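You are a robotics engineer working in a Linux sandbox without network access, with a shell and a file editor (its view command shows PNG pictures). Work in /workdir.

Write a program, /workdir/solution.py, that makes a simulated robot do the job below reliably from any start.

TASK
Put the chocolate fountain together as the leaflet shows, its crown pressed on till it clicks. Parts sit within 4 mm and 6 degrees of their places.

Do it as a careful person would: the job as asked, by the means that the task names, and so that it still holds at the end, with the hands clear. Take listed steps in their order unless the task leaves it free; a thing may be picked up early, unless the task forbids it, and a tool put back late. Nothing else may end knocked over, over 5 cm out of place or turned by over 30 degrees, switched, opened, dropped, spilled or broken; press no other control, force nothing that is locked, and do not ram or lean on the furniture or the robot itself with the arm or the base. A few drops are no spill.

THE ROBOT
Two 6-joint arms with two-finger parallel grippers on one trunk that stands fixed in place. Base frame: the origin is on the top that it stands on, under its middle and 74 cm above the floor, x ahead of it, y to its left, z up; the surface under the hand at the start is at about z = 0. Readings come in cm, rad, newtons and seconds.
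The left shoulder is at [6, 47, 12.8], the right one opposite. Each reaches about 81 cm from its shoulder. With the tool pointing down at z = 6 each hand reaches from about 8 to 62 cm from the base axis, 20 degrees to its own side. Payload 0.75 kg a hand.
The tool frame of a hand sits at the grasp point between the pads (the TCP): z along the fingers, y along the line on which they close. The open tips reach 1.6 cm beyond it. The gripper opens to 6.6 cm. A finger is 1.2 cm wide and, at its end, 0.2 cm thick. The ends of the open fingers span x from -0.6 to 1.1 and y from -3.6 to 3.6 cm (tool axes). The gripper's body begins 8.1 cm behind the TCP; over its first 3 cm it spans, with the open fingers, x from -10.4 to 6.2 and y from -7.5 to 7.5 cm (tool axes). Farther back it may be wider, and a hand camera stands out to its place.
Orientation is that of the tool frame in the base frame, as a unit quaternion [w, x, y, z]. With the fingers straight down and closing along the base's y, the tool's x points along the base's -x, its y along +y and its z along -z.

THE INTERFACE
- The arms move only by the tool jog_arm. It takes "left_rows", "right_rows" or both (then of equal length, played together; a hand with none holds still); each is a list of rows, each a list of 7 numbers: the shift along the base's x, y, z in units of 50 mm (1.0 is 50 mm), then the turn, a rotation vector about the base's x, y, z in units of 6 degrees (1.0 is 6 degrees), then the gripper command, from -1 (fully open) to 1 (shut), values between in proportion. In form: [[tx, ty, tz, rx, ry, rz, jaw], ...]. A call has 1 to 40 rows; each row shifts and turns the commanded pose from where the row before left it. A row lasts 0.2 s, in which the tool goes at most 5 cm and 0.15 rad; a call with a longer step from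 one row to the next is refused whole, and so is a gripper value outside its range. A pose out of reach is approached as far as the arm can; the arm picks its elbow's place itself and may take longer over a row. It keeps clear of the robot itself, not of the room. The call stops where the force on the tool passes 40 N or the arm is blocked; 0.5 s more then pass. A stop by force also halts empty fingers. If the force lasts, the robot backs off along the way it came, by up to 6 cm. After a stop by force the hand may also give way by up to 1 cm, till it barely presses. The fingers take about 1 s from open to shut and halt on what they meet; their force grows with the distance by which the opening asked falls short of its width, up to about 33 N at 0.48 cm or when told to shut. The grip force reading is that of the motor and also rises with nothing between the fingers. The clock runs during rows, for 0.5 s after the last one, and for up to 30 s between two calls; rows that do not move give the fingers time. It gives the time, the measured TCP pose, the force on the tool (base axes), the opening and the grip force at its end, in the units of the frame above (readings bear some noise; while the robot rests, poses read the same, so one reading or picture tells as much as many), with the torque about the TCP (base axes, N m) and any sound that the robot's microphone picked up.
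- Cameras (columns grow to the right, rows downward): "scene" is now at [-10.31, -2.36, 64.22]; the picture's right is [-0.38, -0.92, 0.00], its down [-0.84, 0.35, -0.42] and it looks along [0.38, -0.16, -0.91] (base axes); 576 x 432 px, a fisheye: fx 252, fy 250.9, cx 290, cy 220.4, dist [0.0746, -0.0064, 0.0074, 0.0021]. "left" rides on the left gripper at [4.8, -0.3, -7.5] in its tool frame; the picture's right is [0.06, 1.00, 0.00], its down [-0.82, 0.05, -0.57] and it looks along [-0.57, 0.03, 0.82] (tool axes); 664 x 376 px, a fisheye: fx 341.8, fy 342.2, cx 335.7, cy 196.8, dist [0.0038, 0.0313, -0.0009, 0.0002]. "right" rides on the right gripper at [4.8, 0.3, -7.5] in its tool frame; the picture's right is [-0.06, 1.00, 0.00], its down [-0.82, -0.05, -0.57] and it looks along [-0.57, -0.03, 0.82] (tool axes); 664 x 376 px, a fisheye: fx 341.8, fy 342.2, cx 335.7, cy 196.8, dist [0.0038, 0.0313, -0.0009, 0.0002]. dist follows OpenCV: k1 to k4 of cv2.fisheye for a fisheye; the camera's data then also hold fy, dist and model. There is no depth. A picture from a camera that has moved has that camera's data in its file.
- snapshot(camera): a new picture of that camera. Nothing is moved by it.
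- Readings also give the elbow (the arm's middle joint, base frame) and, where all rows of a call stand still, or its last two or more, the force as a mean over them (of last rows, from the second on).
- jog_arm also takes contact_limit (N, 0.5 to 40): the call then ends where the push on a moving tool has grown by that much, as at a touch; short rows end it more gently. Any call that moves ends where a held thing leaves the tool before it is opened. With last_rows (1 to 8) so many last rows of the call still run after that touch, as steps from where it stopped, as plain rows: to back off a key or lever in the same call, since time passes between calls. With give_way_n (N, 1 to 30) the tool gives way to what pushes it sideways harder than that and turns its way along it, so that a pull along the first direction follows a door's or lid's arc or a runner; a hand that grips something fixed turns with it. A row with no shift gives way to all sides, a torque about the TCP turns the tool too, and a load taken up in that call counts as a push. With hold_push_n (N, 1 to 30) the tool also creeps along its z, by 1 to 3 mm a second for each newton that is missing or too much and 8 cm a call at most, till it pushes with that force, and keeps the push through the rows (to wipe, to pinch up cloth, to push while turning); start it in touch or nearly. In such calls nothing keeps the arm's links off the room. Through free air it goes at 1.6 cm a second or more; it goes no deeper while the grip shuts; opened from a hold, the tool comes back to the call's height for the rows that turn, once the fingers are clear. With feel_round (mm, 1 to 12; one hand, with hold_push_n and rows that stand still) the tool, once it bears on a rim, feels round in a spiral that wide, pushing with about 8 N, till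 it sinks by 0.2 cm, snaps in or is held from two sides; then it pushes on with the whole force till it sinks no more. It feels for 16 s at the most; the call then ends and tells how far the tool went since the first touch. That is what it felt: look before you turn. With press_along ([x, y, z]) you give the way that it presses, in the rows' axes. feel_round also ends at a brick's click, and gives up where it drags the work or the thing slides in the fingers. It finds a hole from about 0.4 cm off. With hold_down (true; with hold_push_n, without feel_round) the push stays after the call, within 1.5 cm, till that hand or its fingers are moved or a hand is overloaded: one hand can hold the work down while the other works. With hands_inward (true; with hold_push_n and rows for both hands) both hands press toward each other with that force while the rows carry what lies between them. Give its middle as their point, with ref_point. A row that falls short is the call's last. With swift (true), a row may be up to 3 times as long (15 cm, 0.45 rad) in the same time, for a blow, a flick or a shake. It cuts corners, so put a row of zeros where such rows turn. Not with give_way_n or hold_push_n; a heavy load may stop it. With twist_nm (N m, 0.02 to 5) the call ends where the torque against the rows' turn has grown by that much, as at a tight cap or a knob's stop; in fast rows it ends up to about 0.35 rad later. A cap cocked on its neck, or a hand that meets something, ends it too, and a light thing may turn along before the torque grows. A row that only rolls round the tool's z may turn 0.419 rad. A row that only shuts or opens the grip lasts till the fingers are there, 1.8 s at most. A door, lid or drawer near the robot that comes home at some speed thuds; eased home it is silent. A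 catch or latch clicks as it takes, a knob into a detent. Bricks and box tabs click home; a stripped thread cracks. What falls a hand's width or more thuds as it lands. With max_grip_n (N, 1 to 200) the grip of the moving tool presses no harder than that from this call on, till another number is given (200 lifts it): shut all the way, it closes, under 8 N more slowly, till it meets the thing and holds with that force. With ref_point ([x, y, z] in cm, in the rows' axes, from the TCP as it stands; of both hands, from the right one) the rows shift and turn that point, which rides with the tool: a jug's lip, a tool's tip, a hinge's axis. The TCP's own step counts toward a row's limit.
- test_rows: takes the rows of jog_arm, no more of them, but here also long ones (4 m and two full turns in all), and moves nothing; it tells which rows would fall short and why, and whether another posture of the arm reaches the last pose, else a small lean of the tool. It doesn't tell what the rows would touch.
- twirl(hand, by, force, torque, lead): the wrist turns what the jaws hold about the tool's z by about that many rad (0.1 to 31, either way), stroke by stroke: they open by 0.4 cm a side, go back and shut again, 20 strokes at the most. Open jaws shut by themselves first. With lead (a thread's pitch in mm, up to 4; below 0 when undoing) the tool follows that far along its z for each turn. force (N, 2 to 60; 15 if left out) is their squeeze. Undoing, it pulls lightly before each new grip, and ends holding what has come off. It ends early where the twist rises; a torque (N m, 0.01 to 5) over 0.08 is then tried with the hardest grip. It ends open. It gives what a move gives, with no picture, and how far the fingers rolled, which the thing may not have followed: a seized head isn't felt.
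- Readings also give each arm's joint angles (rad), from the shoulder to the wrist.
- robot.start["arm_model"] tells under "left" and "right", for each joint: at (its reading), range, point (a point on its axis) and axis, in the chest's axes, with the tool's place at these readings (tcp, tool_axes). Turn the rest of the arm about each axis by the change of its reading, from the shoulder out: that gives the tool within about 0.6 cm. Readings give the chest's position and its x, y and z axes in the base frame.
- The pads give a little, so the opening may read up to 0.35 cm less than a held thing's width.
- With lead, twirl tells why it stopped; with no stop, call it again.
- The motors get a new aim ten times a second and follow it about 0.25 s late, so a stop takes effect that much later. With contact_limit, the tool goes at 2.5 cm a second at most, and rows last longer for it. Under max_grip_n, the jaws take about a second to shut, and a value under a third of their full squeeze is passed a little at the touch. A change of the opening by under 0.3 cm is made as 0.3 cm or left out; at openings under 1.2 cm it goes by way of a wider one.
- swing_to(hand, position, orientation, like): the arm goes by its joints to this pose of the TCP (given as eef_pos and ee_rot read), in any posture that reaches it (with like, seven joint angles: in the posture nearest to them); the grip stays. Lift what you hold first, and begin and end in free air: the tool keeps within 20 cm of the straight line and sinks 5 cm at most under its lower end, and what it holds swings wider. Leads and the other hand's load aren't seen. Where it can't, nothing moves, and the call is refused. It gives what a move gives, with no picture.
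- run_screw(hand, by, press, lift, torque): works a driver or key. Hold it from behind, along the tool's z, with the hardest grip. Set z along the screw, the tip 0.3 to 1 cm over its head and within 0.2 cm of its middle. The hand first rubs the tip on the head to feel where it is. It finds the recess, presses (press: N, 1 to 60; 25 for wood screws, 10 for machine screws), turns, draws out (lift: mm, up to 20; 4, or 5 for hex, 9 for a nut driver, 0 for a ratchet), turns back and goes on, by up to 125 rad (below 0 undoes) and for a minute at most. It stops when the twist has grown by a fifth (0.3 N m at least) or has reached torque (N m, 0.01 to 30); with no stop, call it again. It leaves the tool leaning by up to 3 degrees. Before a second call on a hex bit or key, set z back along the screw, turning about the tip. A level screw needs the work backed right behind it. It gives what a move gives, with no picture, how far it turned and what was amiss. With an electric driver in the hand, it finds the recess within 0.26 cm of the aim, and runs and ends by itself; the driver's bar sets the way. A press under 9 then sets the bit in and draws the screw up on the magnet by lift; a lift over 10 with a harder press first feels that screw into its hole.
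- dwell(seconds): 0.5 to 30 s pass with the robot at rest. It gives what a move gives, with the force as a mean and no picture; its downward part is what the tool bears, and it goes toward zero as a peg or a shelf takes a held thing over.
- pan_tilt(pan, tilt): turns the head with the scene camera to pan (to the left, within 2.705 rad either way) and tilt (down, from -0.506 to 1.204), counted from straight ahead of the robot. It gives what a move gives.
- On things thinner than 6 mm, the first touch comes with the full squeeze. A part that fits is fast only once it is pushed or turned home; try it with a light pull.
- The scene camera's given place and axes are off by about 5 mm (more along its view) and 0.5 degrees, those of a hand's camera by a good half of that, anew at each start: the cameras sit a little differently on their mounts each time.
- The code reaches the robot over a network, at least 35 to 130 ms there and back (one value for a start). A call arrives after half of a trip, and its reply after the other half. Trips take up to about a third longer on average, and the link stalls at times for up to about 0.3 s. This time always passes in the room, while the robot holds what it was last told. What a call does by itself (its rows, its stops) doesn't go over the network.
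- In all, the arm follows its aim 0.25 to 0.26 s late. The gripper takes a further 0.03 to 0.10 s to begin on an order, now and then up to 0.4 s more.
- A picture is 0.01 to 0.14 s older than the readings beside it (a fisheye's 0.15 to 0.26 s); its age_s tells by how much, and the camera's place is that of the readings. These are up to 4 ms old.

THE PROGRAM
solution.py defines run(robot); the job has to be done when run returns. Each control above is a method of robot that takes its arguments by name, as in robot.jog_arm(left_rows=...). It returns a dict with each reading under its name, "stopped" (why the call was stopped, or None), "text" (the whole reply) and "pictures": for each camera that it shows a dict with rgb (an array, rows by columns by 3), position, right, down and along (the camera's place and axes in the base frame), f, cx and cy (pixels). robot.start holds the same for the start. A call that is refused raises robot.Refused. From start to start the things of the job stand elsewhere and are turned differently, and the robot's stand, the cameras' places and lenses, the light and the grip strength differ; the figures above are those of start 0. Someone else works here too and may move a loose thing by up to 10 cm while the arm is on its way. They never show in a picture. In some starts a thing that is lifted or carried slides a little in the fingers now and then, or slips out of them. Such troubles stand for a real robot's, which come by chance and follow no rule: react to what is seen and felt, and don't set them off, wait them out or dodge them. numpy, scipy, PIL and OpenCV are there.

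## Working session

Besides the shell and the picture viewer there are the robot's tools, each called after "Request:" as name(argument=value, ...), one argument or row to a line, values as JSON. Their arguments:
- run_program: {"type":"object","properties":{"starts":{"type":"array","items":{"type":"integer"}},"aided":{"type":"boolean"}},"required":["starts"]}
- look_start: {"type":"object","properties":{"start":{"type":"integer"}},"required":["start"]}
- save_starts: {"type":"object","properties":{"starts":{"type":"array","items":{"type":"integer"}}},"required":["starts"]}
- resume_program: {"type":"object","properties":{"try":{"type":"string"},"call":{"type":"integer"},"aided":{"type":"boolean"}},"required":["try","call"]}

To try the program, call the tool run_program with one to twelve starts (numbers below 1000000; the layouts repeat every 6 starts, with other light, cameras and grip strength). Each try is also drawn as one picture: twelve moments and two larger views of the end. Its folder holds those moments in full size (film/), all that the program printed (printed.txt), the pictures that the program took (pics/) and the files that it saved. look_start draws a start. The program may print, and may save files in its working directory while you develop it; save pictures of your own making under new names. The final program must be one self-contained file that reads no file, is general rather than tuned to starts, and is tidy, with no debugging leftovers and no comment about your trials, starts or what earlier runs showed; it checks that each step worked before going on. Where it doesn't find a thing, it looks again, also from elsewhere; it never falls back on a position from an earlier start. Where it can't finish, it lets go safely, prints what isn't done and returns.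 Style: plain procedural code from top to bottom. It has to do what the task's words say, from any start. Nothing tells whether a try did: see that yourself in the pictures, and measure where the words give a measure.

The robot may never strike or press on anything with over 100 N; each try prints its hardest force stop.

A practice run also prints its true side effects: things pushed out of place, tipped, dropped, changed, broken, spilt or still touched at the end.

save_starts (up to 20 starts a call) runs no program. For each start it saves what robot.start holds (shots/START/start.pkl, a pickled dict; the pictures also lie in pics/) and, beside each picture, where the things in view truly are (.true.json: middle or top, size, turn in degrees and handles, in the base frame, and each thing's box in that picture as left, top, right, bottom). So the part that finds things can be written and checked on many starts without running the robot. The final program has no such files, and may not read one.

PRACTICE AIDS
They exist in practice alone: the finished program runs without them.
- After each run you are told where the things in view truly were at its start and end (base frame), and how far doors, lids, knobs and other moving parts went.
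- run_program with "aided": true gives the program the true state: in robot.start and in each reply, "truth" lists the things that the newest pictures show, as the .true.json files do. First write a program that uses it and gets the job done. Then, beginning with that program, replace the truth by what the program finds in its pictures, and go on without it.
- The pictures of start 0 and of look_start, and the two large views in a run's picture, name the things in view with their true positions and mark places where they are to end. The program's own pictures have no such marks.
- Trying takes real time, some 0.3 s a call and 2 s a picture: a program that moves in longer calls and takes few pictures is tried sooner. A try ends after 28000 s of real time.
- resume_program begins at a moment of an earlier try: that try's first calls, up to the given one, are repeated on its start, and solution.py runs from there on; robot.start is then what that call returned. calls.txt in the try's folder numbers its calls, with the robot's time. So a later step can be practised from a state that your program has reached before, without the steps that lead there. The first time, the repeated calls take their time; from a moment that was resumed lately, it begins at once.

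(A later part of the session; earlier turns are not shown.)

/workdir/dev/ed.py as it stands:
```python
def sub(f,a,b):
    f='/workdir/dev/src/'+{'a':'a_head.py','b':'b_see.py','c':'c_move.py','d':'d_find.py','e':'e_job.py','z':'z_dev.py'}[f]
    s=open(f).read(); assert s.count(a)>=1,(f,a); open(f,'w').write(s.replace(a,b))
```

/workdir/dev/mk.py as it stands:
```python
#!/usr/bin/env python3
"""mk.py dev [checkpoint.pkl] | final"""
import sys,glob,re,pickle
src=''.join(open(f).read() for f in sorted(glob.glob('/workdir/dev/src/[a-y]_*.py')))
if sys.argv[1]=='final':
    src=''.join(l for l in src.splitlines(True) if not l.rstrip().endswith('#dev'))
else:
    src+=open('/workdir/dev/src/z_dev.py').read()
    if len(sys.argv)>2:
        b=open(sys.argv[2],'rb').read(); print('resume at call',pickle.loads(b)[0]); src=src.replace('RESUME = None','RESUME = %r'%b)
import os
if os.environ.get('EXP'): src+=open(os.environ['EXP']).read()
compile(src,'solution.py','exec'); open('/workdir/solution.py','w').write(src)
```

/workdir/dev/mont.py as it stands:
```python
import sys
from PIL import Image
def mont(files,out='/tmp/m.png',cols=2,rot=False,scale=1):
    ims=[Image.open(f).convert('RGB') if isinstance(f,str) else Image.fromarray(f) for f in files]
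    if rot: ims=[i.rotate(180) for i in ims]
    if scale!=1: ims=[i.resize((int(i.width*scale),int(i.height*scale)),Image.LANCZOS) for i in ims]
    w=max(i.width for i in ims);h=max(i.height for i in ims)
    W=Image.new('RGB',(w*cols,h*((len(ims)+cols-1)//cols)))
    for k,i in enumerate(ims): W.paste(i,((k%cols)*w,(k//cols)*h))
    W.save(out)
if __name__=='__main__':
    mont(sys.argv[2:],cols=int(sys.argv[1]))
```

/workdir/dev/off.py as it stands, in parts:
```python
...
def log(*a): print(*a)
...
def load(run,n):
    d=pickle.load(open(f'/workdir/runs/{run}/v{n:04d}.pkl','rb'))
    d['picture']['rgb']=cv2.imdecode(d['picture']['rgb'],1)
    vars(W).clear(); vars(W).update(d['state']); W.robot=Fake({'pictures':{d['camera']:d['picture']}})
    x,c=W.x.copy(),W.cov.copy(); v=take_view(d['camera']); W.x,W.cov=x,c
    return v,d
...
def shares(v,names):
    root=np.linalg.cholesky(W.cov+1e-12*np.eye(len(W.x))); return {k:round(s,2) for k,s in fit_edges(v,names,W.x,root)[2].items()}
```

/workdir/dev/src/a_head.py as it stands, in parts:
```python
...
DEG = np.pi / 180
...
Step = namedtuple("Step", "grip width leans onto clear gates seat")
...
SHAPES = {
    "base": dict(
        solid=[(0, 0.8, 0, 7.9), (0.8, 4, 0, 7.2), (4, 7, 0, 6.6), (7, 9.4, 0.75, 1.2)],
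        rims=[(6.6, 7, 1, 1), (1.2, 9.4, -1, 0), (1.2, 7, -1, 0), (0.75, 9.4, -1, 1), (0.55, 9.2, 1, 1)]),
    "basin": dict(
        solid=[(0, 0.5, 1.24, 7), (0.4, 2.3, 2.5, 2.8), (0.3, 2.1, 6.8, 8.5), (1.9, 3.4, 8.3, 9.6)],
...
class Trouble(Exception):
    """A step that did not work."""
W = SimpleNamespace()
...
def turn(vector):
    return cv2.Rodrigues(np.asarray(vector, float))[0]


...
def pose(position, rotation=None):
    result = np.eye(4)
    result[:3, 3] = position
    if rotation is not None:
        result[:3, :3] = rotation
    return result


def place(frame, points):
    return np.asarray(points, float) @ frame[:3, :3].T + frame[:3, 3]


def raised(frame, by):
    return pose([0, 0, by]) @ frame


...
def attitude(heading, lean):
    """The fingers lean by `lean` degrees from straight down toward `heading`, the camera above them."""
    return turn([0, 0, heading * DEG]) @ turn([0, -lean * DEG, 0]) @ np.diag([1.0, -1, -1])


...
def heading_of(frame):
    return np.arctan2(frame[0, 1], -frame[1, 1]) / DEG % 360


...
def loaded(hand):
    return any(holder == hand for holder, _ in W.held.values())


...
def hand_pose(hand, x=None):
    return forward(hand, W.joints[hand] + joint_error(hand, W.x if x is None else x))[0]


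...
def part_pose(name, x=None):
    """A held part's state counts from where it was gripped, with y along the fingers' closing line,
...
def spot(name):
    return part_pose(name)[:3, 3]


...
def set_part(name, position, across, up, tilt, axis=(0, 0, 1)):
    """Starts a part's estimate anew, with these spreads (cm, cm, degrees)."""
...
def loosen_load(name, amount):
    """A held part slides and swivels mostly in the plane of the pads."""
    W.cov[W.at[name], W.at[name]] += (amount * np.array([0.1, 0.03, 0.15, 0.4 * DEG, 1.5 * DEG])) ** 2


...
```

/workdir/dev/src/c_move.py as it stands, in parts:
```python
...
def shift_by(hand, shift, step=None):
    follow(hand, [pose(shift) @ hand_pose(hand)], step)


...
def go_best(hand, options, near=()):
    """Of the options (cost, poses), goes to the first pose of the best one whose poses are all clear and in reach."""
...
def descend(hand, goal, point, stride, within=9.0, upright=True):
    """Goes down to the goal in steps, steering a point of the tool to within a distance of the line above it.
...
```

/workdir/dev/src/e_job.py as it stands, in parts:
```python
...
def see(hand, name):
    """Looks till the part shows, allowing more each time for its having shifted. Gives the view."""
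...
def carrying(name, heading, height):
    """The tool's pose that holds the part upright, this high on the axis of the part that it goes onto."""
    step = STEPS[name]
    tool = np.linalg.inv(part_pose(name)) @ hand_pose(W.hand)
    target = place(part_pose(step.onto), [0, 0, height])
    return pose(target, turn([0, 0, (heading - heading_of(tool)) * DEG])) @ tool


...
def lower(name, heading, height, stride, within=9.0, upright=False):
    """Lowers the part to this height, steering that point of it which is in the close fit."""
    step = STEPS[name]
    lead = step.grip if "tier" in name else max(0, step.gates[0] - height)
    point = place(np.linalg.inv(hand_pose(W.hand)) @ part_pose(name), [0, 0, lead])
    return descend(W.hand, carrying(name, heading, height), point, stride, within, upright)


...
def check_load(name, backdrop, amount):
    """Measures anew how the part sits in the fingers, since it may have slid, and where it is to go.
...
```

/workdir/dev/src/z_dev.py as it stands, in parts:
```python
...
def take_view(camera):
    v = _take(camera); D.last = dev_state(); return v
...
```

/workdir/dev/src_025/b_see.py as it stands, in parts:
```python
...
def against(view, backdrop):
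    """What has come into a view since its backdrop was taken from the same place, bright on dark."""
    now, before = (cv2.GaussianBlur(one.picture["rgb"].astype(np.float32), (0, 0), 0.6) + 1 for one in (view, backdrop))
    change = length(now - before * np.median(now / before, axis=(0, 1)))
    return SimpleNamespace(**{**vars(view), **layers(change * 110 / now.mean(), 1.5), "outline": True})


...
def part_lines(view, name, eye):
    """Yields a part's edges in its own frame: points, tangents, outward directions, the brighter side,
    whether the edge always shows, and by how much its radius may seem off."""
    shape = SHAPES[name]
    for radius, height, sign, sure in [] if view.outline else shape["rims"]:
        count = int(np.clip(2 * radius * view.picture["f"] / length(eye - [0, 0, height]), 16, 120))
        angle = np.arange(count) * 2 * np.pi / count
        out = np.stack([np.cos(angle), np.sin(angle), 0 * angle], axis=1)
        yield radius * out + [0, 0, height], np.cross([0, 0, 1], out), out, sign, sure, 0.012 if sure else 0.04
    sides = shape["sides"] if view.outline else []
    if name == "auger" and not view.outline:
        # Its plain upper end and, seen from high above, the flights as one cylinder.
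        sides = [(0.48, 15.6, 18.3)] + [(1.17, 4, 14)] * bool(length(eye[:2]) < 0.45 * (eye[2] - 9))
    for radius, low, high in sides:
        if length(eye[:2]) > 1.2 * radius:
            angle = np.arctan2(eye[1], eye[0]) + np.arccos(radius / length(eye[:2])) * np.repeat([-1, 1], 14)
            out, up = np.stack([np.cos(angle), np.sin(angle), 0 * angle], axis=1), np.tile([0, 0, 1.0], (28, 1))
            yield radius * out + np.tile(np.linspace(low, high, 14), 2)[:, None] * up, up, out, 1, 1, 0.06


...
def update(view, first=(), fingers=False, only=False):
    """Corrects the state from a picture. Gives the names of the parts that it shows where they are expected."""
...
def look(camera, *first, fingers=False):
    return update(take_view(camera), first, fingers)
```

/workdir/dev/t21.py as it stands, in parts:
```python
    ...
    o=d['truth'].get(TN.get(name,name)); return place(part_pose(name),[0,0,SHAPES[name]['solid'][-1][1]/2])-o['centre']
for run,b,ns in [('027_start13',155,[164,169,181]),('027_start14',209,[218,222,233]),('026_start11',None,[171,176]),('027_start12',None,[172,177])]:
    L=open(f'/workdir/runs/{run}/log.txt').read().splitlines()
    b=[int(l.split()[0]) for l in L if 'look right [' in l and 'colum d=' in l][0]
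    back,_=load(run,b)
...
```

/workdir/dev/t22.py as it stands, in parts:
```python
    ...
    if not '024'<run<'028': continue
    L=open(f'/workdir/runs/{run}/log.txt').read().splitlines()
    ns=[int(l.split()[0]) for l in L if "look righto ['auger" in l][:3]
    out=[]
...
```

```bash
cd /workdir/dev; cat > t23.py <<'E'
exec(open('off.py').read())
src=open('/workdir/dev/src/b_see.py').read()
for r0,r1,doubt in [(0.48,0.5,0.06),(0.45,0.45,0.06),(0.42,0.42,0.06),(0.45,0.45,0.15)]:
    exec(src.replace('up, out, 1, 1, 0.06','up, out, 1, 1, %f'%doubt))
    SHAPES['auger']['sides']=[(r0, 0.8, 2.6), (r1, 2.8, 6.8), (r1, 7, 11)]
    out=[]
    for run in ['027_start13','027_start14','026_start11','027_start12','027_start8','027_start10','027_start15','026_start6']:
        L=open(f'/workdir/runs/{run}/log.txt').read().splitlines()
        b=[int(l.split()[0]) for l in L if 'look right [' in l and 'colum d=' in l][0]
        back,_=load(run,b)
        for n in [int(l.split()[0]) for l in L if "look righto ['auger" in l][:2]:
            v,d=load(run,n); update(v,['column']); x1=W.x.copy(); a=against(v,back)
            ok=update(a,['auger'],only=True)
            out.append(((W.x-x1)[W.at['auger']][3]*57, shares(a,['auger'])['auger']))
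    out=np.array(out); print(r0,r1,doubt,out.mean(axis=0),out.T)
E
python3 t23.py
```

```text
0.48 0.5 0.06 [-0.08  0.75] [[-0.36 -0.33 -0.11 -0.14 -0.05 -0.03 -0.15 -0.05 -0.03 -0.04  0.03 -0.01  0.07  0.06 -0.08 -0.07]
 [ 0.69  0.7   0.81  0.78  0.77  0.71  0.83  0.7   0.83  0.77  0.74  0.66  0.78  0.71  0.83  0.68]]
0.45 0.45 0.06 [0.03 0.74] [[-0.13 -0.03  0.09 -0.03  0.07  0.07 -0.09  0.05  0.09  0.03  0.1   0.05  0.15  0.12 -0.05  0.06]
 [ 0.68  0.7   0.81  0.74  0.79  0.61  0.79  0.7   0.84  0.79  0.73  0.68  0.77  0.68  0.86  0.67]]
0.42 0.42 0.06 [0.08 0.74] [[ 0.03  0.07  0.18  0.1   0.15  0.08 -0.04  0.1   0.11  0.07  0.12  0.11  0.19 -0.13  0.    0.1 ]
 [ 0.68  0.72  0.81  0.75  0.82  0.69  0.76  0.72  0.87  0.82  0.74  0.69  0.75  0.59  0.82  0.68]]
0.45 0.45 0.15 [-0.03  0.73] [[-0.19 -0.13 -0.04 -0.18  0.02  0.03 -0.11 -0.01  0.05 -0.02  0.03 -0.02  0.07  0.04 -0.08  0.01]
 [ 0.69  0.71  0.78  0.73  0.79  0.62  0.79  0.73  0.83  0.76  0.71  0.66  0.77  0.69  0.83  0.62]]
```

```bash
cd /workdir/dev; python3 - <<'E'
from ed import sub
sub('a','sides=[(0.48, 0.8, 2.6), (0.5, 2.8, 6.8), (0.5, 7, 11)]','sides=[(0.45, 0.8, 2.6), (0.46, 2.8, 6.8), (0.46, 7, 11)]')
sub('a','"basin": Step(2.05,','"basin": Step(1.75,')
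sub('a','"crown": Step(2.1,','"crown": Step(1.85,')
sub('a','HOLDER = (','''# Where a part is aimed beside the middle (ahead, to the left), try after try, when it catches.
NUDGES = 0.2 * np.array([(0, 0, 0), (0, 0, 0), (0, 1, 0), (0, -1, 0), (-1, 0, 0), (1, 0, 0)])
HOLDER = (''')
sub('a','''np.array([0.1, 0.03, 0.15, 0.4 * DEG, 1.5 * DEG])''','''np.array([0.1, 0.03, 0.15, 0.3 * DEG, 1.5 * DEG])''')
sub('b','''    usable -= {name for name in W.built if "tier" in name and name not in first}
    usable -= {name for name, (hand, _) in W.held.items() if hand != view.camera and not view.outline}
''','''    usable -= {*W.held, *(name for name in W.built if "tier" in name)} - set(first)
''')
sub('c','''        for rise in (50, 5) for stop in stops for height in heights]''','''        for rise in (50, 5) for height in heights for stop in stops]''')
sub('c','''np.minimum(3, np.minimum(*ends))''','''np.minimum(2 if loaded(hand) else 3, np.minimum(*ends))''')
sub('e','''    gripped = part_pose(name) @ pose([0, 0, step.grip], turn([0, 0, heading_of(hand_pose(hand)) * DEG]))
    W.held[name] = hand, np.linalg.inv(hand_pose(hand)) @ gripped
    set_part(name, [0, 0, 0], 0.15, 0.1, 1)
''','''    # The pads centre the part between them and set it parallel to themselves.
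    inside = np.linalg.inv(hand_pose(hand)) @ part_pose(name)
    lean = np.arctan2(inside[0, 2], -inside[2, 2]) / DEG
    W.held[name] = hand, pose(place(inside, [0, 0, step.grip]) * [1, 0, 1], attitude(0, lean).T)
    set_part(name, [0, 0, 0], 0.04, 0.05, 0.2)
''')
sub('e','''        raise Trouble(f"the {name} has slipped out")
    loosen_load(name, 1)
    see(hand, name)''','''        raise Trouble(f"the {name} has slipped out")
    loosen_load(name, 1.5)
    see(hand, name)''')
sub('e','''def lower(name, heading, height, stride, within=9.0, upright=False):''','''def lower(name, heading, height, stride, within=9.0, upright=False, nudge=(0, 0, 0)):''')
sub('e','''    return descend(W.hand, carrying(name, heading, height), point, stride, within, upright)''',
'''    goal = pose(turn([0, 0, heading * DEG]) @ nudge) @ carrying(name, heading, height)
    return descend(W.hand, goal, point, stride, within, upright)''')
sub('e','''    if name != "auger":
        seen += see(W.hand, name).seen
    return''','''    # From above, the auger can't be told from the bright parts below it.
    seen += look(W.hand) if name == "auger" else see(W.hand, name)
    return''')
sub('e','''    """Looks till the part shows, allowing more each time for its having shifted. Gives the view."""
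    for _ in range(3):
        view = take_view(hand)
        view.seen = update(view, [name])
        if name in view.seen:
            return view
''','''    """Looks till the part shows, allowing more each time for its having shifted. Gives the parts seen."""
    for _ in range(3):
        seen = look(hand, name)
        if name in seen:
            return seen
''')
sub('e','''    """The other hand's camera watches from the side where the part's own hand can't see it go in."""''',
'''    """The other hand's camera watches from the side where the part's own hand can't see it go in. Gives its view."""''')
sub('e','''    return see(helper, step.onto)
''','''    see(helper, step.onto)
    return take_view(helper)
''')
sub('e','''    for attempt in range(4):
        if lower(name, heading, gate + 1.3, 1.2, 0.15, attempt > 0):
            check_load(name, backdrop, 0.4)
            if (lower(name, heading, gate + 0.35, 0.4, 0.08)
                    and lower(name, heading, max(gate - 0.8, step.seat + 0.5), 0.3)):
                return
''','''    for attempt, nudge in enumerate(NUDGES):
        if lower(name, heading, gate + 1.3, 1.2, 0.15, attempt > 0, nudge):
            check_load(name, backdrop, 0.4)
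            if (lower(name, heading, gate + 0.35, 0.4, 0.08, nudge=nudge)
                    and lower(name, heading, max(gate - 0.8, step.seat + 0.5), 0.3, nudge=nudge)):
                return
''')
sub('e','''    goal = go_best(W.hand, [(0, [raised(goal, 5), raised(goal, 3)]) for goal in goals])[0]
    descend(W.hand, raised(goal, -5), place(np.linalg.inv(tool), [0, 0, 0]), 0.6)
''','''    above = go_best(W.hand, [(0, [raised(goal, 5), raised(goal, 3)]) for goal in goals])[0]
    for nudge in NUDGES[1:]:
        descend(W.hand, pose(2 * nudge) @ raised(above, -5), place(np.linalg.inv(tool), [0, 0, 0]), 0.6)
        if spot(name)[2] < W.source[2, 3] + 1:
            break
        shift_by(W.hand, [0, 0, 2], 0.6)
''')
E
python3 - <<'E'
import os; os.chdir('/workdir/dev')
exec(open('off.py').read())
R=attitude(30,50); inside=R.T; print(np.arctan2(inside[0,2],-inside[2,2])/DEG, attitude(0,50).T[:,2], inside[:,2], attitude(0,50).T[:,1])
E
grep -n "\.seen\b" src/*.py; ./mk.py dev /workdir/runs/027_start13/check_auger.pkl
```

```text
50.0 [ 0.77  0.   -0.64] [ 0.77  0.   -0.64] [ 0. -1.  0.]
resume at call 133
```

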